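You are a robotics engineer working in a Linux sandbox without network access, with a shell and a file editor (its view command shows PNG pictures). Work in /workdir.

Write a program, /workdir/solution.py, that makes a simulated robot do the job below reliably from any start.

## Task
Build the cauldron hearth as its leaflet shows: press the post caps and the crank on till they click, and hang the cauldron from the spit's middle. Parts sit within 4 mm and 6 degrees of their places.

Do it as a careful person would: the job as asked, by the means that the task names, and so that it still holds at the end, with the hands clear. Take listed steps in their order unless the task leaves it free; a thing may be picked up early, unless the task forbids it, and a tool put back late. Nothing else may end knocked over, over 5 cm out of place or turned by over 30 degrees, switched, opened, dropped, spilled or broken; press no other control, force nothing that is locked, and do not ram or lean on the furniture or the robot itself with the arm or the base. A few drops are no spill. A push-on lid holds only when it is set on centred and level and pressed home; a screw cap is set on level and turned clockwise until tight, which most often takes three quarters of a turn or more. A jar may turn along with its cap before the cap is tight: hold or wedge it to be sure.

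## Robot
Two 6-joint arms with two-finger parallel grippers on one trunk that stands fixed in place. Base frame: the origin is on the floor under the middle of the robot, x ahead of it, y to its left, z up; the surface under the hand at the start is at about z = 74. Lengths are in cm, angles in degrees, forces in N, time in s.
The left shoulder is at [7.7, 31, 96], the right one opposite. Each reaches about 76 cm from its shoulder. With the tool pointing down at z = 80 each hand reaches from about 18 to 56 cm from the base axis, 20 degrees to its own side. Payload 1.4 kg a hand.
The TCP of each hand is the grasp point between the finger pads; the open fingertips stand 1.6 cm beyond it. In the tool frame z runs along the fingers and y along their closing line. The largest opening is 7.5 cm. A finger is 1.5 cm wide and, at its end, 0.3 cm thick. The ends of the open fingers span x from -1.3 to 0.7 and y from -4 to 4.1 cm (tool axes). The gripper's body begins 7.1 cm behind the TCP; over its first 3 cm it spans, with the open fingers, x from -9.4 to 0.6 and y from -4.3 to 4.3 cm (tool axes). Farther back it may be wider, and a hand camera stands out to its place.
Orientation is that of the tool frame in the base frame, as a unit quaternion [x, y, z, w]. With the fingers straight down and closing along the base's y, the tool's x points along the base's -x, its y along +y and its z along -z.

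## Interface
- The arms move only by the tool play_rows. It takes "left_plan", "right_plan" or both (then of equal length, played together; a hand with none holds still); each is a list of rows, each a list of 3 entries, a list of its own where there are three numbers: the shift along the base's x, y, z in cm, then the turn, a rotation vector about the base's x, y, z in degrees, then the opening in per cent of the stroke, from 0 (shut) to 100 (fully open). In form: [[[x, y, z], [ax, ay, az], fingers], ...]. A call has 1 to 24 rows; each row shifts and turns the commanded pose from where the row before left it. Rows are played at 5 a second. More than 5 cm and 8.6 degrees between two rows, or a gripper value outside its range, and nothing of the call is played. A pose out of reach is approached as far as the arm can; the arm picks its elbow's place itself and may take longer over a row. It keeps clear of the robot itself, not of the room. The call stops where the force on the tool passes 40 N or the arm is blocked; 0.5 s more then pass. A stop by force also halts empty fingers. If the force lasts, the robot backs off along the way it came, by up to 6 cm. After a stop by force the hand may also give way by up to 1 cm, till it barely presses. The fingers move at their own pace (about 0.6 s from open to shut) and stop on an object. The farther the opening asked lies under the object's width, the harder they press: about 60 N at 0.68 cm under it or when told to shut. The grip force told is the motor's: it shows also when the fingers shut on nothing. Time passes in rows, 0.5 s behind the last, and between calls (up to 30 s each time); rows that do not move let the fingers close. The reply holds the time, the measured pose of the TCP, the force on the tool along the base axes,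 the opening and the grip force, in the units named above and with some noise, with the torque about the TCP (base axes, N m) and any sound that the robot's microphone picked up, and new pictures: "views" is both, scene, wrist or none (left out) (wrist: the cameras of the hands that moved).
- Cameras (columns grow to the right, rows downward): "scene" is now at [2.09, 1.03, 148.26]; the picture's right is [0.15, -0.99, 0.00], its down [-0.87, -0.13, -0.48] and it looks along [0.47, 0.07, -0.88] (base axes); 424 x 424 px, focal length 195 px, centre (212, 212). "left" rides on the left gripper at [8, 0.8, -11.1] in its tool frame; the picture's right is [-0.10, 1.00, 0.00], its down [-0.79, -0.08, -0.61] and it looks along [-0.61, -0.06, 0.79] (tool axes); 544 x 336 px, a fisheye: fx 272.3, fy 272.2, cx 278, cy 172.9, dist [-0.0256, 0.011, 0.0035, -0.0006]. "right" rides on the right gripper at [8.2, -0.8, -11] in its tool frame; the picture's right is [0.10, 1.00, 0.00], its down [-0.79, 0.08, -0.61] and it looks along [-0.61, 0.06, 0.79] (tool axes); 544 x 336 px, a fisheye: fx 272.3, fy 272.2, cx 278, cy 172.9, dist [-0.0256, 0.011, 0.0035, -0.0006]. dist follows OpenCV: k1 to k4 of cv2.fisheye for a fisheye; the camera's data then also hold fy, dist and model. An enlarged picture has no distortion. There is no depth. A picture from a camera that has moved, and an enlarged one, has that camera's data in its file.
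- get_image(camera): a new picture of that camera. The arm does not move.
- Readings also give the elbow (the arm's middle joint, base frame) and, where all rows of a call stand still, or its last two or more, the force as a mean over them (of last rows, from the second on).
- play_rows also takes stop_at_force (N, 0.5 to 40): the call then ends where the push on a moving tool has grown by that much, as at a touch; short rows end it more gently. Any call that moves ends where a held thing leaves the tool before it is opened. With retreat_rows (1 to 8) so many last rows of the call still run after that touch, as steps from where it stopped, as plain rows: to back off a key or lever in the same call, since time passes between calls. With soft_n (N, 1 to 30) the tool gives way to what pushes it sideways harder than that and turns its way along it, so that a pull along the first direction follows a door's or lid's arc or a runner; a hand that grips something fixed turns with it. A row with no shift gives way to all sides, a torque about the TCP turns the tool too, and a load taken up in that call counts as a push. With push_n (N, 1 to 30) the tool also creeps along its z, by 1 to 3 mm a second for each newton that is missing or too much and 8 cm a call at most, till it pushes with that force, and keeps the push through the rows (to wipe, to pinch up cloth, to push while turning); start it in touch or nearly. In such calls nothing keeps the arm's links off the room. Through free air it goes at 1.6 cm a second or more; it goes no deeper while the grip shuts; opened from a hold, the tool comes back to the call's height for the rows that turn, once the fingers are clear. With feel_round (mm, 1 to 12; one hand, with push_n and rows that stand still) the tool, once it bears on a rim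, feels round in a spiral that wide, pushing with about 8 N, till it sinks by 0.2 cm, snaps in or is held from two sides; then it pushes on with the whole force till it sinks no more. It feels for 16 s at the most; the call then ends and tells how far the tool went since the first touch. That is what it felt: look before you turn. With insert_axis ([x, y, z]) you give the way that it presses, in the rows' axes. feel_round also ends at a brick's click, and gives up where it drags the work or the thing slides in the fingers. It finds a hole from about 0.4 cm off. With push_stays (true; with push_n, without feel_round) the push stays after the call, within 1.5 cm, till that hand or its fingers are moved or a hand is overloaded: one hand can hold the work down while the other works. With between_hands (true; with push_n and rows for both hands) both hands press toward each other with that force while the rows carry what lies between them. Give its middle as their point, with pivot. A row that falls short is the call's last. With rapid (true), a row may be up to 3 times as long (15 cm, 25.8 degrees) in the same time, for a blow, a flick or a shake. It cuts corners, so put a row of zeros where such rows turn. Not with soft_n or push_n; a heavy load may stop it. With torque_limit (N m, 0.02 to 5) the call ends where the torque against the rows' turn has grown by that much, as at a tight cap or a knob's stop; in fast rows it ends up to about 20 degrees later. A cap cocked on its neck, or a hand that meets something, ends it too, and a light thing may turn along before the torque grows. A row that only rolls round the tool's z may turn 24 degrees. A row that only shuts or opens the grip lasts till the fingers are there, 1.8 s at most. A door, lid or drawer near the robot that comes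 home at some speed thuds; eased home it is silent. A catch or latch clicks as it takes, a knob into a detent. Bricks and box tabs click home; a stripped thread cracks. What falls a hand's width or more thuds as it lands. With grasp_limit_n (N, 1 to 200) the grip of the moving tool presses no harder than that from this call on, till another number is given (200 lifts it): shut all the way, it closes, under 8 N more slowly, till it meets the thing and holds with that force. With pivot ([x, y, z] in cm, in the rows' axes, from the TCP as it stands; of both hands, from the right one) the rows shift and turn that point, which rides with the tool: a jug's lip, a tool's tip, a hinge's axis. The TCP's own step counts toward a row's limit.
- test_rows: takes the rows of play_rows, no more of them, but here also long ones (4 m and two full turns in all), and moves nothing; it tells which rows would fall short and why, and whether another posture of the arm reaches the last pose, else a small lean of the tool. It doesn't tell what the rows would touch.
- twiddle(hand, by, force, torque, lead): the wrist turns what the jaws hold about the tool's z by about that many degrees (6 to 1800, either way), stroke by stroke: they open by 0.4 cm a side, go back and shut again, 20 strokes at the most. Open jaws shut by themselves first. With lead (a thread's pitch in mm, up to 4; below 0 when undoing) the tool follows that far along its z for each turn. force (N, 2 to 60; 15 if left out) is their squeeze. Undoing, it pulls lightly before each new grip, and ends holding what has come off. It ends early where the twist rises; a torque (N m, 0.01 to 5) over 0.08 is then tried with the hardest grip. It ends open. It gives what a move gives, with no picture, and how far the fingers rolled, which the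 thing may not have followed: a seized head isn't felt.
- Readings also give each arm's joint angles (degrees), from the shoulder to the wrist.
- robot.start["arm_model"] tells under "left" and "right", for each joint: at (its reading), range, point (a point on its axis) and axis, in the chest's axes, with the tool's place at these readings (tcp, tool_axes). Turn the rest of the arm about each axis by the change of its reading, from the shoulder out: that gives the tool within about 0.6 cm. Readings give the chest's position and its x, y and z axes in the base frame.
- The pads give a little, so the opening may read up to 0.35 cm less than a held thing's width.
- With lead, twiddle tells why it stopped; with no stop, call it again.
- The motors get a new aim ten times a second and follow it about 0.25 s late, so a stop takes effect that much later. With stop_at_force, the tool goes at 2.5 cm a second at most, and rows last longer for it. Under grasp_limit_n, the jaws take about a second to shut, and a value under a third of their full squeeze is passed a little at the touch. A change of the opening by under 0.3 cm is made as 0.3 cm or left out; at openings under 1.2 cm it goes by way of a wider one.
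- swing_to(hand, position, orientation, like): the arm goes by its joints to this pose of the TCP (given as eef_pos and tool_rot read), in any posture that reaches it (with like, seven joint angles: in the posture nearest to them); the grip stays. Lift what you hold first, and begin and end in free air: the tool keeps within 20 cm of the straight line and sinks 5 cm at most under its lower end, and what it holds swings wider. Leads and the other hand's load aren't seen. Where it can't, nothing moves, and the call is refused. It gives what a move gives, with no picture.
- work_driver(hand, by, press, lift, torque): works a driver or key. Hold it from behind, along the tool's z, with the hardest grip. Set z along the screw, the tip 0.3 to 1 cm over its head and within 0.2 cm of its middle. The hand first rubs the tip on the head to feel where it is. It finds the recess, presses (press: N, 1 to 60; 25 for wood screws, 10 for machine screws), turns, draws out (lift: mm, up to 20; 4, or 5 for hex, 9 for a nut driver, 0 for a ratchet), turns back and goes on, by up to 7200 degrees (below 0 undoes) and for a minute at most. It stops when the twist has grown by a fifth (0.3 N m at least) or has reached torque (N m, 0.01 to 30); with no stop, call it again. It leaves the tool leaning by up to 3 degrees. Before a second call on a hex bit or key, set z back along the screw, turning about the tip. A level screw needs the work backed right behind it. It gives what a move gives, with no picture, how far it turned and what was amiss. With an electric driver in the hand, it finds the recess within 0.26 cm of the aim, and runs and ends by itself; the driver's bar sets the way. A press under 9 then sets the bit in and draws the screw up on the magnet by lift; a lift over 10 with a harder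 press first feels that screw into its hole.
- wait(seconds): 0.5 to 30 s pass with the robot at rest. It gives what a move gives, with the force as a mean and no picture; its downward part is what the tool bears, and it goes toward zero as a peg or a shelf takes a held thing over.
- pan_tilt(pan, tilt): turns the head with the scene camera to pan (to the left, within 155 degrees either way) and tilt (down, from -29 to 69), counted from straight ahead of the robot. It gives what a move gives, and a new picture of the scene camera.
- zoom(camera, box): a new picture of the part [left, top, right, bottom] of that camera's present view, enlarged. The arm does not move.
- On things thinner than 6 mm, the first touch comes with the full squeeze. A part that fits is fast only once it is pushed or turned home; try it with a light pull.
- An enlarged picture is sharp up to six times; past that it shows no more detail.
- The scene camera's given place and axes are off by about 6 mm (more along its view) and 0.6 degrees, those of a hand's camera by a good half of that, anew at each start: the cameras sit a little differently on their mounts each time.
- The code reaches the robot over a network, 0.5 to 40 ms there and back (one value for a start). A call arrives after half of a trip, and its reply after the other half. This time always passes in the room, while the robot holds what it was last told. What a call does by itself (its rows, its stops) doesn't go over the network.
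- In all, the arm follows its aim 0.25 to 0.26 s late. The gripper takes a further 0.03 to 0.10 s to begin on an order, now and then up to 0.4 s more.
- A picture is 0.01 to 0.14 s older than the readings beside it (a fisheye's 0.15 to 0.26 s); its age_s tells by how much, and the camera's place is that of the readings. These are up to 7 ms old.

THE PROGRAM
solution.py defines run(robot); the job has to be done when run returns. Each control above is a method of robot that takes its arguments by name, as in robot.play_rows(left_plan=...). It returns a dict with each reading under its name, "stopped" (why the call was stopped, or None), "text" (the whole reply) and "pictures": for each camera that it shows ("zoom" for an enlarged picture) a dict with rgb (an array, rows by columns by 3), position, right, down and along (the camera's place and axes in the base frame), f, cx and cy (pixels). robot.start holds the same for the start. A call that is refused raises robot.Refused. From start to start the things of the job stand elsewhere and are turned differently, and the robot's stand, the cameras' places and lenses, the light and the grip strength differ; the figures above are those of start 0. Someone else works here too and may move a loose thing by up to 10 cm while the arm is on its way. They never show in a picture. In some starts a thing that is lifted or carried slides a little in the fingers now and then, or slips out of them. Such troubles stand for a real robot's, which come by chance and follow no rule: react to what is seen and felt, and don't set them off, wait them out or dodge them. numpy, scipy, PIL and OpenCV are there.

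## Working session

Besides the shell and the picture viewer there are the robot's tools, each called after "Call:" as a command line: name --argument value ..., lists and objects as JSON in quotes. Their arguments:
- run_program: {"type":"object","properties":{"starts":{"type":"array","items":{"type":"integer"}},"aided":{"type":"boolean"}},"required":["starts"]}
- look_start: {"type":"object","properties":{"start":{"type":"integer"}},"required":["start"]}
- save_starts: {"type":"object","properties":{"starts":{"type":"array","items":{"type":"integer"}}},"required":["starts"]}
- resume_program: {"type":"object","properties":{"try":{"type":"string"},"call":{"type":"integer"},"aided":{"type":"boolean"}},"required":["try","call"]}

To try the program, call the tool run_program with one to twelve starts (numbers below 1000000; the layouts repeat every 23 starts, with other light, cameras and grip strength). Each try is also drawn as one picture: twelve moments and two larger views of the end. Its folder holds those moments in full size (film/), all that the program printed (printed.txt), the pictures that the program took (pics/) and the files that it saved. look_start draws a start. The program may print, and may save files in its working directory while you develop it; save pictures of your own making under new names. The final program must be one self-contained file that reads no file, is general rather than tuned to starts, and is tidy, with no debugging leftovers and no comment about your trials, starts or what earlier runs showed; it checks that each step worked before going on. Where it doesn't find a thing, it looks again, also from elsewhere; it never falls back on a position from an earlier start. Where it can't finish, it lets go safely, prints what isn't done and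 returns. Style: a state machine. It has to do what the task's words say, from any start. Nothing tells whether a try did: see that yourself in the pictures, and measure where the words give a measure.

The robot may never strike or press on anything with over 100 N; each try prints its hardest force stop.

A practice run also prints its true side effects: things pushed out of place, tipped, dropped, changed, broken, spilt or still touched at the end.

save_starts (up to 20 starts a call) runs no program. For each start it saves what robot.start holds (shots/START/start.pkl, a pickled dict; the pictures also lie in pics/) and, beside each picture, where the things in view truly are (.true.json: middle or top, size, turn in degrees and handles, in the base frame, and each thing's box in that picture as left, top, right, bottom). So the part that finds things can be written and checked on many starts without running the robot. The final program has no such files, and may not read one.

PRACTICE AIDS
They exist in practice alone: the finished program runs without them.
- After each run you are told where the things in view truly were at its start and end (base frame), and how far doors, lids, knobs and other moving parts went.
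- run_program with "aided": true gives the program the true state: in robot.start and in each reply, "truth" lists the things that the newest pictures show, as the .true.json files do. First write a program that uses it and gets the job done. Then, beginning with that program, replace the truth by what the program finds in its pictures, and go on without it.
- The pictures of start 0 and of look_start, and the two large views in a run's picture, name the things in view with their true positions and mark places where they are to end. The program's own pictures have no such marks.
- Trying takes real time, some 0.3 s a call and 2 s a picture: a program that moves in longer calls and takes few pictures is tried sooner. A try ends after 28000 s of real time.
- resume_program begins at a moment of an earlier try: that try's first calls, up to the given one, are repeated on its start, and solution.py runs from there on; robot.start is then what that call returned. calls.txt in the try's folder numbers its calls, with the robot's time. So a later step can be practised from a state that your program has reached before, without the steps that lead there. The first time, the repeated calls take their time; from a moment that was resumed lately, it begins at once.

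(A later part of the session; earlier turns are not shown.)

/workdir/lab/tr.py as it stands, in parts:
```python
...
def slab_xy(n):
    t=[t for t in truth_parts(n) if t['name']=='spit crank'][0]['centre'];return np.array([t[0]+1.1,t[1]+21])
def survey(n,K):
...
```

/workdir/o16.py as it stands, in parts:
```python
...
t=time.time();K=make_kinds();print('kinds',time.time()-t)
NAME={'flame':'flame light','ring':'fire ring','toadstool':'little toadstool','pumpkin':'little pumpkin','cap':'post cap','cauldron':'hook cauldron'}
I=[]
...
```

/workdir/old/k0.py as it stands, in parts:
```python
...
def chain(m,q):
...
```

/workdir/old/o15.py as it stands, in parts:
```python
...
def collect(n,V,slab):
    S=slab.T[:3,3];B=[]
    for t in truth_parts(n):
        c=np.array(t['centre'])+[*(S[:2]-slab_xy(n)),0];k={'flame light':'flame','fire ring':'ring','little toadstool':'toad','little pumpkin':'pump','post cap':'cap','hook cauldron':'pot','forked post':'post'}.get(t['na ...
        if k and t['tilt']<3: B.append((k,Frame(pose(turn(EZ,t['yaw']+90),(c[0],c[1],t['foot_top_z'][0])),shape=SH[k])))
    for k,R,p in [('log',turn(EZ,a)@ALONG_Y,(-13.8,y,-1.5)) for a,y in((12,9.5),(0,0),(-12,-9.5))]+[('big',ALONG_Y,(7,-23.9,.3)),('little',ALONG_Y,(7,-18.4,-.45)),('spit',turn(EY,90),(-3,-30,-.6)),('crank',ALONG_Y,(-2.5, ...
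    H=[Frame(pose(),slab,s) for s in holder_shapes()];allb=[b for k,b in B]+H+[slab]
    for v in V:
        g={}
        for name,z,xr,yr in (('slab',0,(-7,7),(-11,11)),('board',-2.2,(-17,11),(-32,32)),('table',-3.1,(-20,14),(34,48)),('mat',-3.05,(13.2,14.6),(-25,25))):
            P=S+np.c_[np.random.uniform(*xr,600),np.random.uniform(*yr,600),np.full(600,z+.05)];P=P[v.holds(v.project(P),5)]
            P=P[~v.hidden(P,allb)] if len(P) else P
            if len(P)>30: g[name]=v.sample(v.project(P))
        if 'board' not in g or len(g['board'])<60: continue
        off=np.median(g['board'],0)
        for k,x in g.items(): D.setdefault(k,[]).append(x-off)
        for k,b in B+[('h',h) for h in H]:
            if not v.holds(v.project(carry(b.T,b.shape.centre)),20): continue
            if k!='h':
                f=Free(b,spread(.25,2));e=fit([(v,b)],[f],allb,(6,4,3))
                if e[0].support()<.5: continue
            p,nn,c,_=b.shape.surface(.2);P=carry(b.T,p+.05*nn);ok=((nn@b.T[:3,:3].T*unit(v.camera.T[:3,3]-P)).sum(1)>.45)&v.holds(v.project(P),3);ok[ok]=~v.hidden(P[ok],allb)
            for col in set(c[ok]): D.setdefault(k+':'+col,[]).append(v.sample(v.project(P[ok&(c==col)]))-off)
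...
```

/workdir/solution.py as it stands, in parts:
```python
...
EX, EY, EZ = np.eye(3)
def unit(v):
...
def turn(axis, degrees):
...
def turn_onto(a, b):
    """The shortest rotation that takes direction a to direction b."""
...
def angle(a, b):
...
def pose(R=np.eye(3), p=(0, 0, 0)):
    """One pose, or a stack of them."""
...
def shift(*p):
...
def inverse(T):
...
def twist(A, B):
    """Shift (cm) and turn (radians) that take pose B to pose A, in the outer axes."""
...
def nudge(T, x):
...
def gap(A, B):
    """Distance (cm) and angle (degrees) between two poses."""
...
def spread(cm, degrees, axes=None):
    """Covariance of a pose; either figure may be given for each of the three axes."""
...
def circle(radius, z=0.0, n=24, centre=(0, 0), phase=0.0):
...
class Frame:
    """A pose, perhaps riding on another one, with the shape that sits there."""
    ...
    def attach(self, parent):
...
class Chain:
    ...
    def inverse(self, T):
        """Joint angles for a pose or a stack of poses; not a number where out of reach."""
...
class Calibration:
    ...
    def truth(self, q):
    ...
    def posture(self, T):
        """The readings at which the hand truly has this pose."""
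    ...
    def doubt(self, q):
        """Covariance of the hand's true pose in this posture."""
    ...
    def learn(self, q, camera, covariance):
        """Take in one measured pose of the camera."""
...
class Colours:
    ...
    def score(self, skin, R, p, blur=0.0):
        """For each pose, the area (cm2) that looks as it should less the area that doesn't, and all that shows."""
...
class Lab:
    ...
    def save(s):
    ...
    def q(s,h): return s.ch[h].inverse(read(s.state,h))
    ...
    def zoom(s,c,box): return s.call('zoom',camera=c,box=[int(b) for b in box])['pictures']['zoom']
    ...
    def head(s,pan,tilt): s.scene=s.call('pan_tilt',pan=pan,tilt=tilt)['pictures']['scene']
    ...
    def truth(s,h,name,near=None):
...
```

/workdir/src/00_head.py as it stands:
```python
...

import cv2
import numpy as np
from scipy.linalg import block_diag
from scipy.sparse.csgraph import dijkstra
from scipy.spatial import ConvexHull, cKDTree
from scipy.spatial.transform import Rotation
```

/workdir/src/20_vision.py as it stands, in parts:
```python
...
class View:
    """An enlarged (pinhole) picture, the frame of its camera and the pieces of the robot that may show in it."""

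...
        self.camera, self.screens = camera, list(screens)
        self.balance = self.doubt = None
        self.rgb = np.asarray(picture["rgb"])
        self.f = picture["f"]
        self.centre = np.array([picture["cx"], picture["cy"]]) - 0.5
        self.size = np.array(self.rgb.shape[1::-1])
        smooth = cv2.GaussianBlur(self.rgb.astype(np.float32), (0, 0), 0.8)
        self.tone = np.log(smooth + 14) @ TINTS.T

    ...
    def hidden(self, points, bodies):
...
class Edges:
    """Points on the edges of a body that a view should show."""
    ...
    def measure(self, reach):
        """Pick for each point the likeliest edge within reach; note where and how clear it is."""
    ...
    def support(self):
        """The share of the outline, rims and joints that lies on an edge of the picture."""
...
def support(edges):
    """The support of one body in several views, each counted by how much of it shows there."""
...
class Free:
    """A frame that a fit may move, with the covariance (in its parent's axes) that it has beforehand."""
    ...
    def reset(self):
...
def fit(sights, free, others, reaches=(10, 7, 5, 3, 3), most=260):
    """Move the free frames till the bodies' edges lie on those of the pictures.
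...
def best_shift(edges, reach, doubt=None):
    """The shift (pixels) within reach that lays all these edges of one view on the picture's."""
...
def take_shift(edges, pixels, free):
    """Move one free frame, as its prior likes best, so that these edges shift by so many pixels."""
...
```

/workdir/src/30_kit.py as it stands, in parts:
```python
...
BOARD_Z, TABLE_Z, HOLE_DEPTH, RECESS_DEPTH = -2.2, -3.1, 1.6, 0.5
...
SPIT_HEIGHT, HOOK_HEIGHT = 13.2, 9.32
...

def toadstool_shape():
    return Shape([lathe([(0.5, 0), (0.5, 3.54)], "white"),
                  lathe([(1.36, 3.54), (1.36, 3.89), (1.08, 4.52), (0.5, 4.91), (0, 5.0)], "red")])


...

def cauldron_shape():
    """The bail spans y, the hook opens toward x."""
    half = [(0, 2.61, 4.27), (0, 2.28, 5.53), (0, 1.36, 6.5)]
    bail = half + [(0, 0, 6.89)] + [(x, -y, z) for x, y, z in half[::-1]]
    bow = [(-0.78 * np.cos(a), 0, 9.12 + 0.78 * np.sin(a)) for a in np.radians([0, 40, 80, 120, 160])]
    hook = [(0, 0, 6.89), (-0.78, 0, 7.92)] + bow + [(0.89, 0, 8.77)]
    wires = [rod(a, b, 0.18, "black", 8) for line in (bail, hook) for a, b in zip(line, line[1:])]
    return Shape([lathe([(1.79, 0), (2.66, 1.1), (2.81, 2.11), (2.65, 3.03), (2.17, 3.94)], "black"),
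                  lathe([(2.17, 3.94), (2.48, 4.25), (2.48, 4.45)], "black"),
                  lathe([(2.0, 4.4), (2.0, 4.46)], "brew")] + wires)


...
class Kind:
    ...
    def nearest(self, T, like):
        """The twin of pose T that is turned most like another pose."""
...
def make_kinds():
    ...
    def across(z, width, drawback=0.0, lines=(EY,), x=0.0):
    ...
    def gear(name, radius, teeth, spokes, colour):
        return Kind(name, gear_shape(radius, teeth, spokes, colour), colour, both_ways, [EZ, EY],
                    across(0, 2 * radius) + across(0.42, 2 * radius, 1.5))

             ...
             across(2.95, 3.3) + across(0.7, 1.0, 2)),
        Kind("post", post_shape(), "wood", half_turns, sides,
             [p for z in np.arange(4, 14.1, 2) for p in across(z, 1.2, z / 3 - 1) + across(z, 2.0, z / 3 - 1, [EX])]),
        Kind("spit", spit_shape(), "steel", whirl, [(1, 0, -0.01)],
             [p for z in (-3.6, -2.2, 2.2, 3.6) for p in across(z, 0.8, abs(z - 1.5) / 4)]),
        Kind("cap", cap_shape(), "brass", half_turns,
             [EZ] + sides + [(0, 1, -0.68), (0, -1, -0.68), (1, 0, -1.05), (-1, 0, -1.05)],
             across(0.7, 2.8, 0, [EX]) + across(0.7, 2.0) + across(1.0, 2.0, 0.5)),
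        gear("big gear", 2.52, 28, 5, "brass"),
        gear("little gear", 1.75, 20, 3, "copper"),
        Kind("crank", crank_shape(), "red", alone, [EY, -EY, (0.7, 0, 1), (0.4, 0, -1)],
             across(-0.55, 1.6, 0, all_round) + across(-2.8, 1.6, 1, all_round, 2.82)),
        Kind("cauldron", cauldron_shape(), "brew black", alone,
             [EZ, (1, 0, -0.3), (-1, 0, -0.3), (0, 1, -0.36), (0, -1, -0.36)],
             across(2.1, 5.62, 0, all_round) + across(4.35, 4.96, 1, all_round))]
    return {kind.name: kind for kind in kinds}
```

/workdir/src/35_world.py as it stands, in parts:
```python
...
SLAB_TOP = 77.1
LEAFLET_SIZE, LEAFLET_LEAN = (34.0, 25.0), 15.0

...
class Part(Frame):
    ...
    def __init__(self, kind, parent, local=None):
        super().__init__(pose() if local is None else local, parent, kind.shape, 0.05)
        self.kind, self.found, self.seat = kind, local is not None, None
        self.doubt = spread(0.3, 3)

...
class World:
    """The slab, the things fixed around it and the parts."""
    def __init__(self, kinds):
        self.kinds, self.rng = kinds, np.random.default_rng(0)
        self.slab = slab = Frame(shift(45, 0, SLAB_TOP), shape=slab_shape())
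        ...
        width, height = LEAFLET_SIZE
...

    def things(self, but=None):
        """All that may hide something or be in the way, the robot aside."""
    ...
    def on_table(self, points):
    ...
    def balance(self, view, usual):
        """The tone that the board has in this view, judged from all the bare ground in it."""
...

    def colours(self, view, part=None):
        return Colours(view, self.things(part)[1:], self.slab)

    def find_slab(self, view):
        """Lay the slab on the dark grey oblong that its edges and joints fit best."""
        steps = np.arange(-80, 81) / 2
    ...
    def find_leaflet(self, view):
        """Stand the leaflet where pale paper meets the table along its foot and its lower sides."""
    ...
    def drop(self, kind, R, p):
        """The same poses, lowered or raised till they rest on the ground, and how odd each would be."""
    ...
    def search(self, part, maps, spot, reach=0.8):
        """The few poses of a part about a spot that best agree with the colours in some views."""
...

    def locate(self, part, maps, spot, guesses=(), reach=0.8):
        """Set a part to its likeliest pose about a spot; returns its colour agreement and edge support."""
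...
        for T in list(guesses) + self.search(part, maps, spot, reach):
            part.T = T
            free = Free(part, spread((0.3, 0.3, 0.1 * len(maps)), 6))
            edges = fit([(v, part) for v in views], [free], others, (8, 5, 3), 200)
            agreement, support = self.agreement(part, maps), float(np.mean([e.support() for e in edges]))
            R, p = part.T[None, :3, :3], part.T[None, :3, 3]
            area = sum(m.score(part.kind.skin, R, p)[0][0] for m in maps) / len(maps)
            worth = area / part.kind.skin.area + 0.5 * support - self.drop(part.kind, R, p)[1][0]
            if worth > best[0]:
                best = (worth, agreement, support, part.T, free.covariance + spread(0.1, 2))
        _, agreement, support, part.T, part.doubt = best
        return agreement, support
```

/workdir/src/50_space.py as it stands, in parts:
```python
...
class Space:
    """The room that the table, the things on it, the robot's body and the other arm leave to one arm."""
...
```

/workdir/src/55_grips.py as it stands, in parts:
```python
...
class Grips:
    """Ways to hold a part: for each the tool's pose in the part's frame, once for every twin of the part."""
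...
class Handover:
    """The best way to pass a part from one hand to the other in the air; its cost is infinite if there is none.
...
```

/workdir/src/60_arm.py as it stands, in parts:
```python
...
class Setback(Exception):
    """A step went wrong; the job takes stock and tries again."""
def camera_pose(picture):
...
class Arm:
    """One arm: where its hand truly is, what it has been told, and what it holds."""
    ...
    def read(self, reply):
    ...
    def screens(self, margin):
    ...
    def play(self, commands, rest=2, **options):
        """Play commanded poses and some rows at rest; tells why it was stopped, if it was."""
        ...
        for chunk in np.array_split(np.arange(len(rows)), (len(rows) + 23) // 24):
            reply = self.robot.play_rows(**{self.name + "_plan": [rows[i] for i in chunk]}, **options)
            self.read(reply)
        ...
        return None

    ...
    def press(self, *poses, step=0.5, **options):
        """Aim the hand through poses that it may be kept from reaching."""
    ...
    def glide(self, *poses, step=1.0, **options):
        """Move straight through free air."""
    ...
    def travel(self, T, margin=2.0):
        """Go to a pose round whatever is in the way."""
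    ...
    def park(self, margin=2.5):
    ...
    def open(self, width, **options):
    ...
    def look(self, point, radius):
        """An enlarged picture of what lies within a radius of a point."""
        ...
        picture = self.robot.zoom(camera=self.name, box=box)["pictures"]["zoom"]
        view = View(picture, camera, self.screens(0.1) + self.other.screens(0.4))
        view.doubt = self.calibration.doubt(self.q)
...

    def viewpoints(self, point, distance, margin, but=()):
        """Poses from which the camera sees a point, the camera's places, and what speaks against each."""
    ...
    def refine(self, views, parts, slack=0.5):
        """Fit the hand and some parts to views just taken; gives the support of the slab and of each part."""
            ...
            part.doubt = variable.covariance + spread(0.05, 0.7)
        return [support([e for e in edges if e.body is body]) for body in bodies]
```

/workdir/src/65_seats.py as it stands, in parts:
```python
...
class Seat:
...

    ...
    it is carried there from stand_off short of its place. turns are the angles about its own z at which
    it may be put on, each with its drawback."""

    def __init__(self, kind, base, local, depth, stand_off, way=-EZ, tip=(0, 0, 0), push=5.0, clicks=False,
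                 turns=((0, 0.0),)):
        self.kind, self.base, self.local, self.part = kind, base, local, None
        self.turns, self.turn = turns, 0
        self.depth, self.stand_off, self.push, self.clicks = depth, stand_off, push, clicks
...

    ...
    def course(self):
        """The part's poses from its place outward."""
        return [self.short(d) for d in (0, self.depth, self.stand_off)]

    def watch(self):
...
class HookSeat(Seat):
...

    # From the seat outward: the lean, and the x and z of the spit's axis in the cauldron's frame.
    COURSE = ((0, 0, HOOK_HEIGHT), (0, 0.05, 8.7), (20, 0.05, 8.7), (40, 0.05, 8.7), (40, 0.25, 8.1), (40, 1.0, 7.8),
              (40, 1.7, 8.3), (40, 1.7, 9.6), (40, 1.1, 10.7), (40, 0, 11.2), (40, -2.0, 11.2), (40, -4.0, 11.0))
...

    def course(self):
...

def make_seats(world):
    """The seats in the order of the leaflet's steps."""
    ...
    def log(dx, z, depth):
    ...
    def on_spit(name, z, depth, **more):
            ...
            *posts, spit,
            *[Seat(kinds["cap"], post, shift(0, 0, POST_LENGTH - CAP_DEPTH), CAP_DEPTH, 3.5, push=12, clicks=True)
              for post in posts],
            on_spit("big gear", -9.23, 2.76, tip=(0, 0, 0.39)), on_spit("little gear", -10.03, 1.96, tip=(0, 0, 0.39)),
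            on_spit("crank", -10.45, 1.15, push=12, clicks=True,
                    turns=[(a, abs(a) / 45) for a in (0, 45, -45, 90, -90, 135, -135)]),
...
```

```bash
cd /workdir; python3 - <<'E'
p='/workdir/src/30_kit.py';s=open(p).read()
s=s.replace(" + across(0.42, 2 * radius, 1.5))",")")
open(p,'w').write(s)
p='/workdir/src/65_seats.py';s=open(p).read()
s=s.replace("COURSE = ((0, 0, HOOK_HEIGHT), (0, 0.05, 8.7), (20,","COURSE = ((7, 0, HOOK_HEIGHT), (7, 0.05, 8.7), (20,")
s=s.replace("clicks=False,\n                 turns=((0, 0.0),)):","clicks=False,\n                 turns=((0, 0.0),), leave=0.0, back=None):")
s=s.replace("self.turns, self.turn = turns, 0","self.turns, self.turn, self.leave, self.back = turns, 0, leave, back")
s=s.replace("for d in (0, self.depth, self.stand_off)]","for d in (self.leave, self.depth, self.stand_off)]")
s=s.replace('''it may be put on, each with its drawback."""''','''it may be put on, each with its drawback. The fingers let go when it has leave left to go;
    back is the z of the face on which their tips may press it home, and their opening for that."""''')
s=s.replace('''CAP_DEPTH, 3.5, push=12, clicks=True)
              for post in posts],''','''CAP_DEPTH, 3.5, push=12, clicks=True,
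                   back=(1.34, 1.2)) for post in posts],''')
s=s.replace('''2.76, tip=(0, 0, 0.39)), on_spit("little gear", -10.03, 1.96, tip=(0, 0, 0.39)),''','''2.76, tip=(0, 0, 0.39), push=2.5, back=(-0.39, 3.7)),
            on_spit("little gear", -10.03, 1.96, tip=(0, 0, 0.39), push=2.5, leave=0.7, back=(-0.39, 2.2)),''')
s=s.replace("1.15, push=12, clicks=True,","1.15, push=12, clicks=True, back=(-1.61, 0),")
open(p,'w').write(s)

p='/workdir/src/35_world.py';s=open(p).read()
a=s.index("    def locate(")
s=s[:a]+'''    def locate(self, part, maps, spot, guesses=(), reach=0.8):
        """Set a part to its likeliest pose about a spot; returns its colour agreement and edge support."""
        views, others, best = [m.view for m in maps], self.things(part), (-9, 0.0, 0.0, part.T, part.doubt)
        hands = [Free(view.camera.parent, view.doubt) for view in views[1:]]
        for T in list(guesses) + self.search(part, maps, spot, reach):
            part.T = T
            free = Free(part, spread((0.3, 0.3, 0.1 * len(maps)), 6))
            edges = fit([(v, part) for v in views], [free] + hands, others, (12, 8, 5, 3)[-2 - len(maps):], 200)
            R, p = part.T[None, :3, :3], part.T[None, :3, 3]
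            area = sum(m.score(part.kind.skin, R, p)[0][0] for m in maps) / len(maps)
            worth = area / part.kind.skin.area + 0.5 * support(edges) - self.drop(part.kind, R, p)[1][0]
            if worth > best[0]:
                best = (worth, self.agreement(part, maps), support(edges), part.T, free.covariance + spread(0.2, 2))
            for hand in hands:
                hand.reset()
        _, agreement, edge_support, part.T, part.doubt = best
        return agreement, edge_support

    def spots(self, part, colours):
        """Places in a view where a part may lie, the likeliest first."""
        kind = part.kind
        spots = [s for key in kind.keys for s in colours.spots(key, SLAB_TOP + KEY_HEIGHTS.get(key, -1.1), kind.skin.area)]
        return [point for _, point in sorted(spots, key=lambda s: -s[0]) if self.on_table(point)]


'''
s=s.replace("LEAFLET_SIZE, LEAFLET_LEAN =","KEY_HEIGHTS = {\"brew\": 2.3, \"black\": 0.0}\nLEAFLET_SIZE, LEAFLET_LEAN =")
s=s.replace('''    def colours(self, view, part=None):
        return''','''    def colours(self, view, part=None):
        if view.balance is None:
            view.balance = self.balance(view, self.tones.get(view.source))
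            self.tones.setdefault(view.source, view.balance)
        return''')
s=s.replace("self.kinds, self.rng = kinds, np.random.default_rng(0)","self.kinds, self.rng, self.tones = kinds, np.random.default_rng(0), {}")
open(p,'w').write(s)
p='/workdir/src/20_vision.py';s=open(p).read()
s=s.replace("def __init__(self, picture, camera, screens=()):\n        self.camera, self.screens = camera, list(screens)","def __init__(self, source, picture, camera, screens=()):\n        self.source, self.camera, self.screens = source, camera, list(screens)")
open(p,'w').write(s)
p='/workdir/src/60_arm.py';s=open(p).read()
s=s.replace("View(picture, camera","View(self.name, picture, camera")
s+='''    def calibrate(self):
        """Look at the slab from many postures and learn how the readings differ from the truth."""
        slab, calibration = self.world.slab, self.calibration
        for attempt in range(16):
            known = len(calibration.views)
            if known == 10:
                break
            margin = 5.0 if known < 2 else 3.0
            T, eyes, cost = self.viewpoints(slab.T[:3, 3], self.world.rng.uniform(22, 28) + 3 * (known < 2), margin)
            cost[(eyes - slab.T[:3, 3])[:, 2] < 15] = np.inf
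            choice = self.world.rng.permutation(np.flatnonzero(cost < cost.min() + (0.3 if known < 2 else 2.5)))[:60]
            postures = calibration.posture(T[choice])
            news = [np.linalg.slogdet(calibration.doubt(q))[1] - np.abs(q - self.q).max() / 150 for q in postures]
            self.travel(T[choice[np.argmax(news)]], margin - 1)
            view = self.look(slab.T[:3, 3], 12)
            given, best = view.camera.T, (0.6, None, None)
            for roll in (0, -3, 3) if known < 3 else (0,):
                camera = view.camera = Frame(given)
                free = Free(camera, spread(1, 4))
                camera.T = given @ pose(turn(EZ, roll))
                for reach in (60 if known < 5 else 20, 9):
                    edges = [Edges(view, slab, [])]
                    take_shift(edges, best_shift(edges, reach), free)
                edges = fit([(view, slab)], [free], self.world.things(), (12, 9, 7, 5, 3, 2), 600)
                best = max(best, (support(edges), camera.T, free.covariance), key=lambda b: b[0])
            if best[1] is not None:
                calibration.learn(self.q, best[1], best[2] / 2)
                self.hand = Frame(calibration.truth(self.q))
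        return len(calibration.views) > 5


'''
s=s.replace("        return [support([e for e in edges if e.body is body]) for body in bodies]\n\n\n","        return [support([e for e in edges if e.body is body]) for body in bodies]\n\n")
open(p,'w').write(s)
E
cat > src/70_search.py <<'E'
# ---------------------------------------------------------------- finding the parts

class Finder:
    """Finds the slab and the parts with the head's camera, and makes sure of each with a hand's."""

    def __init__(self, robot, world, arms):
        self.robot, self.world, self.arms = robot, world, arms
        self.head = self.camera = None

    def overview(self):
        """The table as the head sees it, put together from six enlarged pictures."""
        for arm in self.arms:
            arm.park()
        if self.head is None:
            self.head = self.robot.pan_tilt(pan=0, tilt=58)["pictures"]["scene"]
            self.camera = Frame(camera_pose(self.head))
        x, y, z = carry(inverse(camera_pose(self.head)), (46, 6, SLAB_TOP))
        side = np.shape(self.head["rgb"])[0] // 4
        middle = np.array([self.head["cx"], self.head["cy"]]) + self.head["f"] * np.array([x, y]) / z
        left, top = (int(v) for v in np.clip(middle - (1.5 * side, side), 0, (side, 2 * side)))
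        tiles = [[self.robot.zoom(camera="scene", box=[u, v, u + side, v + side])["pictures"]["zoom"]
                  for u in range(left, left + 3 * side, side)] for v in (top, top + side)]
        picture = dict(tiles[0][0], rgb=np.vstack([np.hstack([tile["rgb"] for tile in row]) for row in tiles]))
        return View("scene", picture, self.camera, [s for arm in self.arms for s in arm.screens(1.0)])

    def survey(self):
        """Find the slab and the leaflet, and have a first guess at each loose part."""
        view = self.overview()
        if not self.world.find_slab(view):
            return False
        self.world.colours(view)
        self.world.find_leaflet(view)
        for part in self.world.parts:
            if not part.found:
                guesses = self.guesses(part, view)
                if guesses and guesses[0][0] > 0.75:
                    part.T, part.found = guesses[0][1], True
        return True

    def guesses(self, part, view):
        """Poses at which one view may show a part, with their worth; the best first."""
        colours, guesses = self.world.colours(view, part), []
        for spot in self.world.spots(part, colours)[:5]:
            agreement, edge_support = self.world.locate(part, [colours], spot)
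            if agreement > 0.15:
                guesses.append((agreement + edge_support, part.T))
                if agreement > 0.5 and edge_support > 0.7:
                    break
        return sorted(guesses, key=lambda g: -g[0])

    def peer(self, point, radius, distance, part, before=()):
        """A view of a point from a free hand, from another side than the views before it."""
        best = (np.inf, None, None)
        for arm in self.arms:
            if not arm.held and not (before and before[0].source != arm.name):
                T, eyes, cost = arm.viewpoints(point, distance, 2.0, [part])
                rays = unit(eyes - point)
                cost += ((np.degrees(np.arcsin(rays[:, 2])) - 52) / 20) ** 2 + 4 * (rays[:, 2] < 0.45)
                for view in before:
                    cost += 8 * np.maximum(rays @ unit(view.camera.T[:3, 3] - point) - 0.5, 0)
                cost += np.linalg.norm(point[:2] - arm.chain.foot[:2]) / 15
                best = min(best, (cost.min(), arm, T[cost.argmin()]), key=lambda b: b[0])
        _, arm, T = best
        if arm is None:
            if distance > 35:
                raise Setback("no hand can look there")
            return self.peer(point, radius, distance + 6, part, before)
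        if not arm.other.held:
            arm.other.park()
        arm.travel(T)
        return arm.look(point, radius)

    def inspect(self, part):
        """Look at the place of a part from two sides and settle how it lies; tells whether it is there."""
        spot, guess, views = part.middle, part.T, []
        for _ in range(2):
            views.append(self.peer(spot, part.shape.radius + 2.5, 17 + part.shape.radius, part, views))
        agreement, edge_support = self.world.locate(part, [self.world.colours(v, part) for v in views], spot, [guess])
        part.found = part.sure = agreement > 0.3 and edge_support > 0.4
        return part.found

    def sweep(self):
        """Views of the whole table from the hands, beginning with what the head can't see."""
        points = carry(self.world.slab.T, [(x, y, BOARD_Z) for x in (12, -1, -14) for y in range(-40, 41, 16)])
        around = points[:, None] + circle(4, 1.0, 8)
        unseen = self.overview().hidden(around.reshape(-1, 3), self.world.things()).reshape(len(points), -1).sum(1)
        for point in points[np.argsort(-unseen, kind="stable")]:
            views = []
            for _ in range(2):
                views.append(self.peer(point, 12, 27, None, views))
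                yield views[-1]

    def find(self, part):
        """Make sure of a part's pose, wherever it has got to; tells whether that worked."""
        if part.found and self.inspect(part):
            return True
        tried = []
        for view in chain([self.overview()], self.sweep()):
            for worth, part.T in self.guesses(part, view)[:3]:
                if worth > 0.6 and all(np.linalg.norm(part.middle - p) > 1.5 for p in tried):
                    tried.append(part.middle)
                    part.found = True
                    if self.inspect(part):
                        return True
        return False


E
sed -i 's/^from functools import cached_property/from functools import cached_property\nfrom itertools import chain/' src/00_head.py
sed -i 's/self.kind, self.found, self.seat = kind, local is not None, None/self.kind, self.seat = kind, None\n        self.found = self.sure = local is not None/' src/35_world.py
cat > src/80_job.py <<'E'
# ---------------------------------------------------------------- the job

SQUEEZE = 45


class Job:
    """The state machine: each state is a method that returns the next one."""

    def __init__(self, robot):
        self.world = World(make_kinds())
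        self.arms = [Arm(robot, self.world, name) for name in ("left", "right")]
        self.arms[0].other, self.arms[1].other = self.arms[::-1]
        self.finder = Finder(robot, self.world, self.arms)
        self.seats = make_seats(self.world)
        self.seat = self.part = self.arm = self.grip = self.twin = None
        self.barred, self.setbacks = [], 0

    def run(self, state):
        while state:
            try:
                state = state()
            except Setback as setback:
                print("setback:", setback)
                state = self.recover

    # -- taking stock

    def survey(self):
        return self.calibrate if self.finder.survey() else None

    def calibrate(self):
        for arm in self.arms:
            arm.other.park()
            if not arm.calibrate():
                return None
        return self.inspect

    def inspect(self):
        loose = [part for part in self.world.parts if not part.sure]
        for part in sorted(loose, key=lambda p: (not p.found, p.middle[1])):
            self.finder.find(part)
        return self.choose

    def choose(self):
        self.seat = next((seat for seat in self.seats if not seat.part), None)
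        if self.seat is None:
            return self.finish
        spare = [p for p in self.world.parts if p.kind is self.seat.kind and not p.seat]
        self.part = min(spare, key=lambda p: (not p.found, np.linalg.norm(p.middle - self.seat.T[:3, 3])))
        if not self.part.sure and not self.finder.find(self.part):
            raise Setback(f"the {self.part.kind.name} isn't to be found")
        return self.pick

    # -- taking a part

    def sight(self, arm, parts, point=None):
        """Measure some parts and the hand that looks at them; the first part has to be where it is thought to be."""
        part = parts[0]
        views = [arm.look(part.middle, part.shape.radius + 1.5)]
        if point is not None and np.linalg.norm(point - part.middle) + part.shape.radius > 5:
            views.insert(0, arm.look(point, 3.5))
        if arm.refine(views, parts)[1] < 0.4:
            part.sure = False
            raise Setback(f"the {part.kind.name} isn't where it was")

    def take(self, arm, grips, k, twin):
        """Close in on the part and grip it."""
        part, grip, width = self.part, grips.poses[k, twin], grips.widths[k]
        arm.open(width + TAKE_SLACK)
        arm.travel(part.T @ grip @ shift(0, 0, -grips.stand_offs[k]))
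        self.sight(arm, [part])
        arm.glide(part.T @ grip @ shift(0, 0, -grips.stand_offs[k]), part.T @ grip @ shift(0, 0, -2))
        self.sight(arm, [part])
        arm.glide(part.T @ grip @ shift(0, 0, -1.5))
        arm.glide(part.T @ grip, step=0.5, stop_at_force=10)
        if gap(arm.hand.T, part.T @ grip)[0] > 0.12:
            arm.press(part.T @ grip)
        arm.open(0, grasp_limit_n=SQUEEZE)
        arm.play([], 3)
        if not -0.6 < arm.width - width < 0.3:
            part.sure = False
            arm.open(width + TAKE_SLACK)
            arm.glide(arm.hand.T @ shift(0, 0, -grips.stand_offs[k]))
            raise Setback(f"the fingers missed the {part.kind.name}")
        miss = twist(inverse(arm.hand.T) @ part.T @ grip, pose()) * (1, 0, 1, 0, 1, 0)
        part.parent, part.local = arm.hand, nudge(pose(), miss) @ inverse(grip)
        part.doubt, arm.held, self.arm = spread((0.15, 0.08, 0.15), 3), part, arm
        self.grip = width

    def pick(self):
        plan = plan_pick(self.arms, self.part, self.seat, self.barred)
        if plan is None:
            self.part.sure = False
            raise Setback(f"no grip suits the {self.part.kind.name}")
        arm, k, twin = plan
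        arm.other.park()
        self.barred.append(self.part.T @ self.part.kind.grips.poses[k, twin])
        self.take(arm, self.part.kind.grips, k, twin)
        arm.glide(shift(0, 0, 3) @ arm.hand.T, step=0.6, stop_at_force=20)
        return self.carry

    def present_grip(self):
        return Grips(self.part.kind, inverse(self.part.local)[None], np.array([self.grip]), np.zeros(1))

    def carry(self):
        arm, seat = self.arm, self.seat
        self.sight(arm, [self.part])
        grips = self.present_grip()
        (cost,), (seat.turn,), (twin,) = seat.costs(grips, Space(arm, alone=True))
        if cost > PASSING_COST + 4:
            takes = self.part.kind.grips
            costs = seat.costs(takes, Space(arm.other, [self.part], alone=True))[0] + takes.drawbacks
            passing = Handover(arm, grips, np.zeros(1), arm.other, takes, costs)
            if passing.cost + PASSING_COST < cost:
                return lambda: self.hand_over(passing)
            if np.isinf(cost):
                raise Setback(f"the {self.part.kind.name} can't be put on as it is held")
            seat.costs(grips, Space(arm, alone=True))
        arm.other.park()
        arm.travel(seat.course()[-1] @ grips.poses[0, twin])
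        return self.hang if isinstance(seat, HookSeat) else self.insert

    def hand_over(self, passing):
        giver, width, stand_off = self.arm, self.grip, self.present_grip().stand_offs[0]
        giver.travel(passing.offer)
        self.sight(giver, [self.part])
        self.part.doubt = spread(0.3, 1.5)
        self.take(giver.other, passing.takes, *passing.take)
        giver.held = None
        giver.open(width + LEAVE_SLACK + 0.3)
        giver.glide(giver.hand.T @ shift(0, 0, -stand_off - 2))
        giver.park()
        return self.carry

    # -- putting it on

    def aim(self, short):
        """The hand's pose that has the part so far short of its seat."""
        return self.part.kind.nearest(self.seat.short(short), self.part.T) @ inverse(self.part.local)

    def left_to_go(self):
        return float((self.seat.T[:3, 3] - self.part.T[:3, 3]) @ self.seat.way)

    def sight_seat(self):
        self.sight(self.arm, [self.part] + self.seat.bases, self.seat.watch()[0])

    def insert(self):
        arm, seat = self.arm, self.seat
        self.sight_seat()
        arm.glide(self.aim(seat.stand_off), self.aim(seat.depth + 1.2))
        for _ in range(3):
            self.sight_seat()
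            arm.glide(self.aim(seat.depth + 0.5))
        for attempt in range(10):
            lead = self.feel()
            if lead is None:
                return self.push
            self.wiggle(lead, attempt)
        raise Setback(f"the {self.part.kind.name} doesn't go in")

    def feel(self):
        """Move in till the part is engaged (None) or held up; then gives how far short of the seat the hand aims."""
        arm, seat = self.arm, self.seat
        short = self.left_to_go() - 0.25
        while self.left_to_go() > seat.depth - min(0.4, 0.6 * seat.depth):
            arm.press(self.aim(short))
            if self.left_to_go() - short > 0.22:
                return short if self.left_to_go() > seat.depth - min(0.4, 0.6 * seat.depth) else None
            short -= 0.15
        return None

    def wiggle(self, short, attempt):
        arm, seat, part = self.arm, self.seat, self.part
        lead = self.left_to_go() - short
        self.sight_seat()
        if attempt == 0:
            ray = unit(carry(part.T, seat.tip) - (arm.hand.T @ arm.calibration.mount)[:3, 3])
            part.T = shift(ray * np.clip((self.left_to_go() - seat.depth) / (ray @ seat.way), -0.4, 0.4)) @ part.T
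        middle = self.aim(self.left_to_go() - lead)
        a, b = (turn_onto(EZ, seat.way) @ turn(EZ, 70 * attempt))[:, :2].T
        k = np.arange(1, 22)[:, None]
        arm.press(*[shift(d) @ middle for d in 0.5 * np.sin(k * np.pi / 3) * a + 0.3 * np.sin(k * np.pi / 10.5) * b], step=3)

    def push(self):
        arm, seat = self.arm, self.seat
        arm.sounds = ""
        for lead in np.arange(0.5, seat.push / 5 + 0.6, 0.5):
            for _ in range(6):
                before = self.left_to_go()
                arm.press(self.aim(max(before, seat.leave + 0.3 * bool(seat.leave)) - lead))
                if before - self.left_to_go() < 0.1 or self.left_to_go() < seat.leave + 0.1:
                    break
            if arm.sounds or not seat.clicks and self.left_to_go() < seat.leave + 0.15:
                break
        return self.release

    def hang(self):
        arm, seat = self.arm, self.seat
        for k in range(len(seat.course()) - 1, -1, -1):
            if k > 0:
                self.sight_seat()
            arm.glide(seat.course()[k] @ inverse(self.part.local), step=0.5)
        return self.release

    def release(self):
        arm, part, grips = self.arm, self.part, self.present_grip()
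        arm.press(arm.hand.T)
        arm.open(self.grip + LEAVE_SLACK)
        arm.held = None
        part.attach(self.world.slab)
        part.doubt = spread(0.15, 2.5)
        arm.glide(arm.hand.T @ shift(0, 0, -grips.stand_offs[0]), step=0.7)
        return self.check

    def check(self):
        seat, part = self.seat, self.part
        self.sight(self.arm, [part] + seat.bases)
        if part.kind.round:
            part.T = part.kind.nearest(part.T, seat.T)
        seat.part, part.seat, self.barred = part, seat, []
        return self.choose

    def recover(self):
        return None

    def finish(self):
        for arm in self.arms:
            arm.park()


def run(robot):
    job = Job(robot)
    job.run(job.survey)
E
cat > lab/dev.py <<'E'


# ================= development wrapper (not part of the final program)
import pickle,time,os,traceback,sys
from PIL import Image
np.set_printoptions(precision=2,suppress=True,linewidth=190)
NAME={'flame':'flame light','ring':'fire ring','toadstool':'little toadstool','pumpkin':'little pumpkin','cap':'post cap','cauldron':'hook cauldron','log':'fire log','post':'forked post','spit':'spit bar','big gear':'big spit gear','little gear':'little spit gear','crank':'spit crank'}
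class D: n=0;truth={};log=[];job=None;pics=0;verbose=1;t0=time.time();state='';ctx='';maps=0
def say(*a,v=1):
    line=' '.join(('%.2f'%x if isinstance(x,float) else str(x)) for x in a)
    open('full.txt','a').write('%d %s\n'%(D.n,line))
    if v<=D.verbose: print(D.n,line)
class Proxy:
    def __init__(s,r): s._r=r;s.start=r.start;s.Refused=r.Refused
    def __getattr__(s,name):
        def f(**kw):
            r=getattr(s._r,name)(**kw);D.n+=1
            if 'truth' in r: D.truth=r['truth']
            if name=='play_rows':
                extra=[l for l in r['text'].split('\n') if not l.startswith(('left','right','chest','head','time','truth'))]
                if extra: say('  >',' | '.join(extra)[:260],v=2)
            return r
        return f
def true_of(part):
    t=[t for t in D.truth if t['name']==NAME[part.kind.name]]
    return min(t,key=lambda t:np.linalg.norm(t['centre']-part.middle)) if t else None
def vs_truth(part):
    t=true_of(part)
    if not t: return ''
    w=D.job.world;tilt=angle(part.T[:3,2],EZ)
    return 'est-true %s tilt %.1f/%s'%(part.middle+D.off-t['centre'],tilt,t['tilt'])
D.off=np.zeros(3)
def draw(view,edges,size=400):
    k=size/max(view.rgb.shape[:2]);im=cv2.resize((255*(view.rgb/255.)**.8).astype(np.uint8),None,fx=k,fy=k,interpolation=cv2.INTER_AREA)
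    for e in edges:
        if e.view is view and len(e):
            good=np.abs(e.miss())<1.5 if hasattr(e,'found') else np.ones(len(e),bool)
            for p,g in zip(e.pixels[::2],good[::2]): cv2.circle(im,tuple(np.round(((p+.5)*k-.5)*16).astype(int)),12,(0,255,255) if g else (255,0,255),-1,cv2.LINE_AA,4)
    cv2.putText(im,'%d %s'%(D.n,D.state),(4,14),0,.45,(255,255,0));return im
def snap(views,bodies):
    os.makedirs('dbg',exist_ok=True)
    for i,v in enumerate(views):
        E=[Edges(v,b,D.job.world.things()) for b in bodies]
        for e in E:
            if len(e): e.measure(3)
        Image.fromarray(draw(v,E)).save('dbg/%04d_%d.jpg'%(D.n,i),quality=88)
def wrap(cls,name):
    def deco(f):
        old=getattr(cls,name);setattr(cls,name,lambda s,*a,**k:f(old,s,*a,**k))
    return deco
@wrap(Arm,'refine')
def _(old,s,views,parts,*a,**k):
    h,l=s.hand.T.copy(),[p.local.copy() for p in parts];r=old(s,views,parts,*a,**k);snap(views,[s.world.slab]+parts)
    x=twist(parts[0].local,l[0]);j=D.job
    say('  see',parts[0].kind.name,np.array(r),'hand',twist(s.hand.T,h)[:3],'part',x[:3],np.degrees(x[3:]).round(1),vs_truth(parts[0]),v=2);return r
@wrap(Arm,'read')
def _(old,s,r):
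    old(s,r);j=D.job
    D.log.append((D.n,s.name,D.state,s.q,s.command,s.force,np.array(r[s.name+'_torque']),s.width))
    if j and j.part is not None and s.held is j.part and D.state in('insert','push','release','hang'):
        T=j.part.kind.nearest(j.seat.T,j.part.T);x=twist(j.part.T,T)
        say('   at',x[:3],np.degrees(x[3:]).round(1),'F',s.force.round(1),'w',s.width,v=3)
@wrap(Calibration,'learn')
def _(old,s,q,c,cov):
    x=twist(c,s.truth(q)@s.mount);old(s,q,c,cov);say('  cal',q.round(),x[:3],np.degrees(x[3:]),v=3)
def dump(name,obj):
    class P(pickle.Pickler):
        def persistent_id(s,o):
            if isinstance(o,Proxy): return ('robot',)
            if isinstance(o,Kind): return ('kind',o.name)
            for k in D.job.world.kinds.values():
                if o is k.shape: return ('shape',k.name)
            if isinstance(o,type) and o.__name__ in globals() and globals()[o.__name__] is o and o.__module__==Frame.__module__: return ('class',o.__name__)
    with open(name,'wb') as f: P(f).dump(obj)
def load(name,robot,K):
    class U(pickle.Unpickler):
        def persistent_load(s,i): return robot if i[0]=='robot' else K[i[1]] if i[0]=='kind' else K[i[1]].shape if i[0]=='shape' else globals()[i[1]]
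    return U(open(name,'rb')).load()
@wrap(Finder,'inspect')
def _(old,s,part):
    D.keep=[];r=old(s,part);say('inspect',part.kind.name,r,np.array(D.last),part.middle.round(1),vs_truth(part),v=1 if not r else 2);return r
@wrap(World,'locate')
def _(old,s,part,maps,spot,*a,**k):
    r=D.last=old(s,part,maps,spot,*a,**k)
    if len(maps)>1:
        snap([m.view for m in maps],[part]);os.makedirs('loc',exist_ok=True);V=[]
        for m in maps: v=View.__new__(View);v.__dict__=dict(m.view.__dict__,tone=None);V.append(v)
        dump('loc/%04d.pkl'%D.n,(s,part,V,spot,true_of(part),D.off))
    else: say('  guess',part.kind.name,np.array(r),part.middle.round(1),v=3)
    return r
_plan=plan_pick
def plan_pick(arms,part,seat,barred):
    r=_plan(arms,part,seat,barred)
    if r: a,k,t=r;G=part.kind.grips;say('plan',part.kind.name,a.name,'w',G.widths[k],'pad',carry(G.poses[k,0],(0,0,.9)).round(1),'z',(part.T@G.poses[k,t])[:3,2].round(1),'off',G.stand_offs[k],v=2)
    return r
def run(robot):
    px=Proxy(robot);D.verbose=CFG.get('v',1)
    if CFG.get('resume'):
        job,name,D.n,D.off=load(CFG['resume'],px,make_kinds());state=getattr(job,CFG.get('state',name))
        fresh=make_seats(job.world)
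        if len(fresh)==len(job.seats):
            for a,b in zip(job.seats,fresh): a.__dict__.update({k:v for k,v in b.__dict__.items() if k not in('base','part','posts','turn')})
    else: job=Job(px);state=job.survey
    D.job=job;os.makedirs('ck',exist_ok=True)
    if 'only' in CFG: job.seats=[s for i,s in enumerate(job.seats) if i in CFG['only']]
    if 'prep' in CFG: state=CFG['prep'](job,state) or state
    def traced(state):
        def f():
            D.state=state.__name__;t=time.time()
            if D.state in CFG.get('stop',()): return None
            if D.state in('choose','inspect','carry','insert','hang','push','recover'): dump('ck/%04d_%s.pkl'%(D.n,D.state),(job,D.state,D.n,D.off))
            nxt=state()
            if D.state=='survey' and D.truth:
                t0=[t for t in D.truth if t['name']=='spit crank']
                if t0: D.off=np.r_[np.array(t0[0]['centre'][:2])+(1.1,21)-job.world.slab.T[:2,3],0]
            if D.state=='check':
                x=twist(job.part.T,job.part.kind.nearest(job.seat.T,job.part.T));say('placed',job.part.kind.name,x[:3],np.degrees(x[3:]).round(1),vs_truth(job.part),'%ds'%(time.time()-D.t0))
            else: say('-',D.state,'%.0fs'%(time.time()-t),v=2)
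            return traced(nxt) if nxt else None
        return f
    for name in('recover',): setattr(job,name,traced(getattr(job,name)))
    try: job.run(traced(state))
    except Exception: print(traceback.format_exc()[-1200:])
    for name in('recover',): delattr(job,name)
    pickle.dump(D.log,open('log.pkl','wb'));say('end','%ds'%(time.time()-D.t0))
E
sed -i "s/    for name in('recover',): setattr(job,name,traced(getattr(job,name)))/    old=Job.recover;Job.recover=lambda s:traced(old.__get__(s))()/; /delattr(job,name)/d" lab/dev.py
cat > dev.sh <<'E'
#!/bin/bash
# dev.sh "python dict items"  [extra.py]
cd /workdir; (cat src/*.py lab/dev.py $2; echo "CFG=dict($1)") > solution.py; python3 -m py_compile solution.py
E
chmod +x dev.sh; ./dev.sh "v=2,stop=('choose',)"
```

```text
(no output)
```

Call:
run_program --starts '[3]' --aided true

```text
start 3: the program ran to its end; ended at 1195 s after 567 calls; force stops 0; side effects: none; picture: runs/016_start3/film.png
truly, at the start (base frame, cm): flame light middle [54.4, 20.9, 76.8], turned -25.0 degrees; fire ring middle [29.8, 44.9, 75.6], turned 95.0 degrees; forked post middle [51.1, 42.0, 83.0], turned -90.0 degrees; forked post middle [51.1, 36.2, 83.0], turned 0.0 degrees; spit bar middle [39.8, -18.0, 76.5], turned -90.0 degrees; big spit gear middle [50.3, -11.9, 77.4], turned 180.0 degrees; little spit gear middle [50.3, -6.4, 76.6], turned 180.0 degrees; hook cauldron middle [29.7, 29.2, 79.9], turned -87.0 degrees; fire log middle [29.5, 21.5, 75.6], turned 178.0 degrees; fire log middle [29.5, 12.0, 75.6], turned 178.0 degrees; fire log middle [29.5, 2.5, 75.6], turned 178.0 degrees; little pumpkin middle [30.4, -9.9, 77.2], turned -91.0 degrees; little toadstool middle [39.1, -14.2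, 77.4], turned 7.0 degrees; post cap middle [54.6, 49.5, 75.1], turned 95.0 degrees; post cap middle [54.7, 37.6, 76.0], turned 114.0 degrees; spit crank middle [42.2, -9.0, 75.7], turned 0.0 degrees
truly, at the end (base frame, cm): flame light middle [54.4, 20.9, 76.8], turned -25.0 degrees; fire ring middle [29.8, 44.9, 75.6], turned 95.0 degrees; forked post middle [51.1, 42.0, 83.0], turned -90.0 degrees; forked post middle [51.1, 36.2, 83.0], turned 0.0 degrees; spit bar middle [39.8, -18.0, 76.5], turned -90.0 degrees; big spit gear middle [50.3, -11.9, 77.4], turned 180.0 degrees; little spit gear middle [50.3, -6.4, 76.6], turned 180.0 degrees; hook cauldron middle [30.4, 28.3, 79.9], turned 160.0 degrees; fire log middle [29.3, 20.9, 75.6], turned 178.0 degrees; fire log middle [29.5, 12.0, 75.6], turned 178.0 degrees; fire log middle [29.5, 2.5, 75.6], turned 177.0 degrees; little pumpkin middle [30.4, -9.9, 77.2], turned -91.0 degrees; little toadstool middle [39.1, -14.2, 77.4], turned 7.0 degrees; post cap middle [54.6, 49.5, 75.1], turned 95.0 degrees; post cap middle [54.7, 37.6, 76.0], turned 114.0 degrees; spit crank middle [42.2, -9.0, 75.7], turned 0.0 degrees
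.59 -17.21   0.11] tilt 176.3/0
387 inspect ring False [-0.27  0.12] [39.  16.9 77.8] est-true [  9.71 -27.39   2.19] tilt 1.6/0
404 inspect ring False [0.75 0.13] [ 50.7 -26.   74.8] est-true [ 21.36 -70.27  -0.78] tilt 178.2/0
411 inspect ring False [0.93 0.12] [65.8 -6.9 74.6] est-true [ 36.45 -51.21  -0.99] tilt 178.0/0
415 inspect ring False [0.76 0.1 ] [ 52.5 -30.6  74.8] est-true [ 23.16 -74.93  -0.83] tilt 175.8/0
424 inspect ring False [-0.61  0.09] [54.3 18.8 76.7] est-true [ 24.96 -25.46   1.12] tilt 32.4/0
434 inspect ring False [-0.6   0.03] [49.1 68.3 74.7] est-true [19.73 23.96 -0.86] tilt 2.8/0
447 inspect ring False [0.92 0.12] [65.9 -6.8 74.6] est-true [ 36.54 -51.13  -0.97] tilt 179.1/0
451 inspect ring False [0.73 0.1 ] [ 50.5 -26.8  74.6] est-true [ 21.17 -71.09  -0.98] tilt 1.9/0
455 inspect ring False [0.81 0.07] [ 52.3 -30.4  74.7] est-true [ 22.94 -74.67  -0.94] tilt 179.0/0
462 inspect ring False [-0.95  0.02] [27.5 31.1 75.6] est-true [ -1.85 -13.2    0.04] tilt 1.0/0
467 inspect ring False [-0.83  0.05] [43.2 -3.2 77.4] est-true [ 13.87 -47.47   1.84] tilt 17.3/0
473 inspect ring False [0.72 0.14] [ 50.4 -26.6  74.7] est-true [ 21.1  -70.9   -0.85] tilt 177.9/0
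480 inspect ring False [-0.62  0.13] [39.8 -3.  78. ] est-true [ 10.46 -47.3    2.42] tilt 140.2/0
485 inspect ring False [0.17 0.15] [34.   8.2 79.4] est-true [  4.65 -36.15   3.8 ] tilt 68.4/0
491 inspect ring False [-0.37  0.1 ] [35.9 18.5 77.9] est-true [  6.53 -25.76   2.29] tilt 13.9/0
501 inspect ring False [-0.54  0.09] [32.9 19.9 78.6] est-true [  3.61 -24.36   3.  ] tilt 146.3/0
515 inspect ring False [0.93 0.12] [67.  -6.6 74.9] est-true [ 37.66 -50.9   -0.7 ] tilt 179.9/0
519 inspect ring False [0.72 0.1 ] [ 48.6 -38.6  74.9] est-true [ 19.26 -82.91  -0.71] tilt 174.6/0
523 inspect ring False [0.69 0.04] [ 55.  -42.4  74.8] est-true [ 25.65 -86.71  -0.78] tilt 179.4/0
532 inspect ring False [-0.5   0.07] [23.5 69.6 74.7] est-true [-5.82 25.29 -0.92] tilt 3.5/0
539 inspect ring False [0.73 0.06] [ 50.9 -29.7  75.7] est-true [ 21.58 -74.05   0.06] tilt 148.2/0
545 inspect ring False [0.57 0.09] [ 48.7 -39.   74.7] est-true [ 19.35 -83.3   -0.95] tilt 177.8/0
554 inspect ring False [0.36 0.03] [38.2 69.9 76.3] est-true [ 8.87 25.59  0.71] tilt 132.9/0
560 inspect ring False [0.42 0.03] [43.7 70.4 77. ] est-true [14.39 26.06  1.41] tilt 93.3/0
567 inspect cap True [0.74 0.89] [54.1 49.2 75. ] est-true [-0.06  0.32 -0.12] tilt 0.2/0
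567 - inspect 521s
567 end 571s
```

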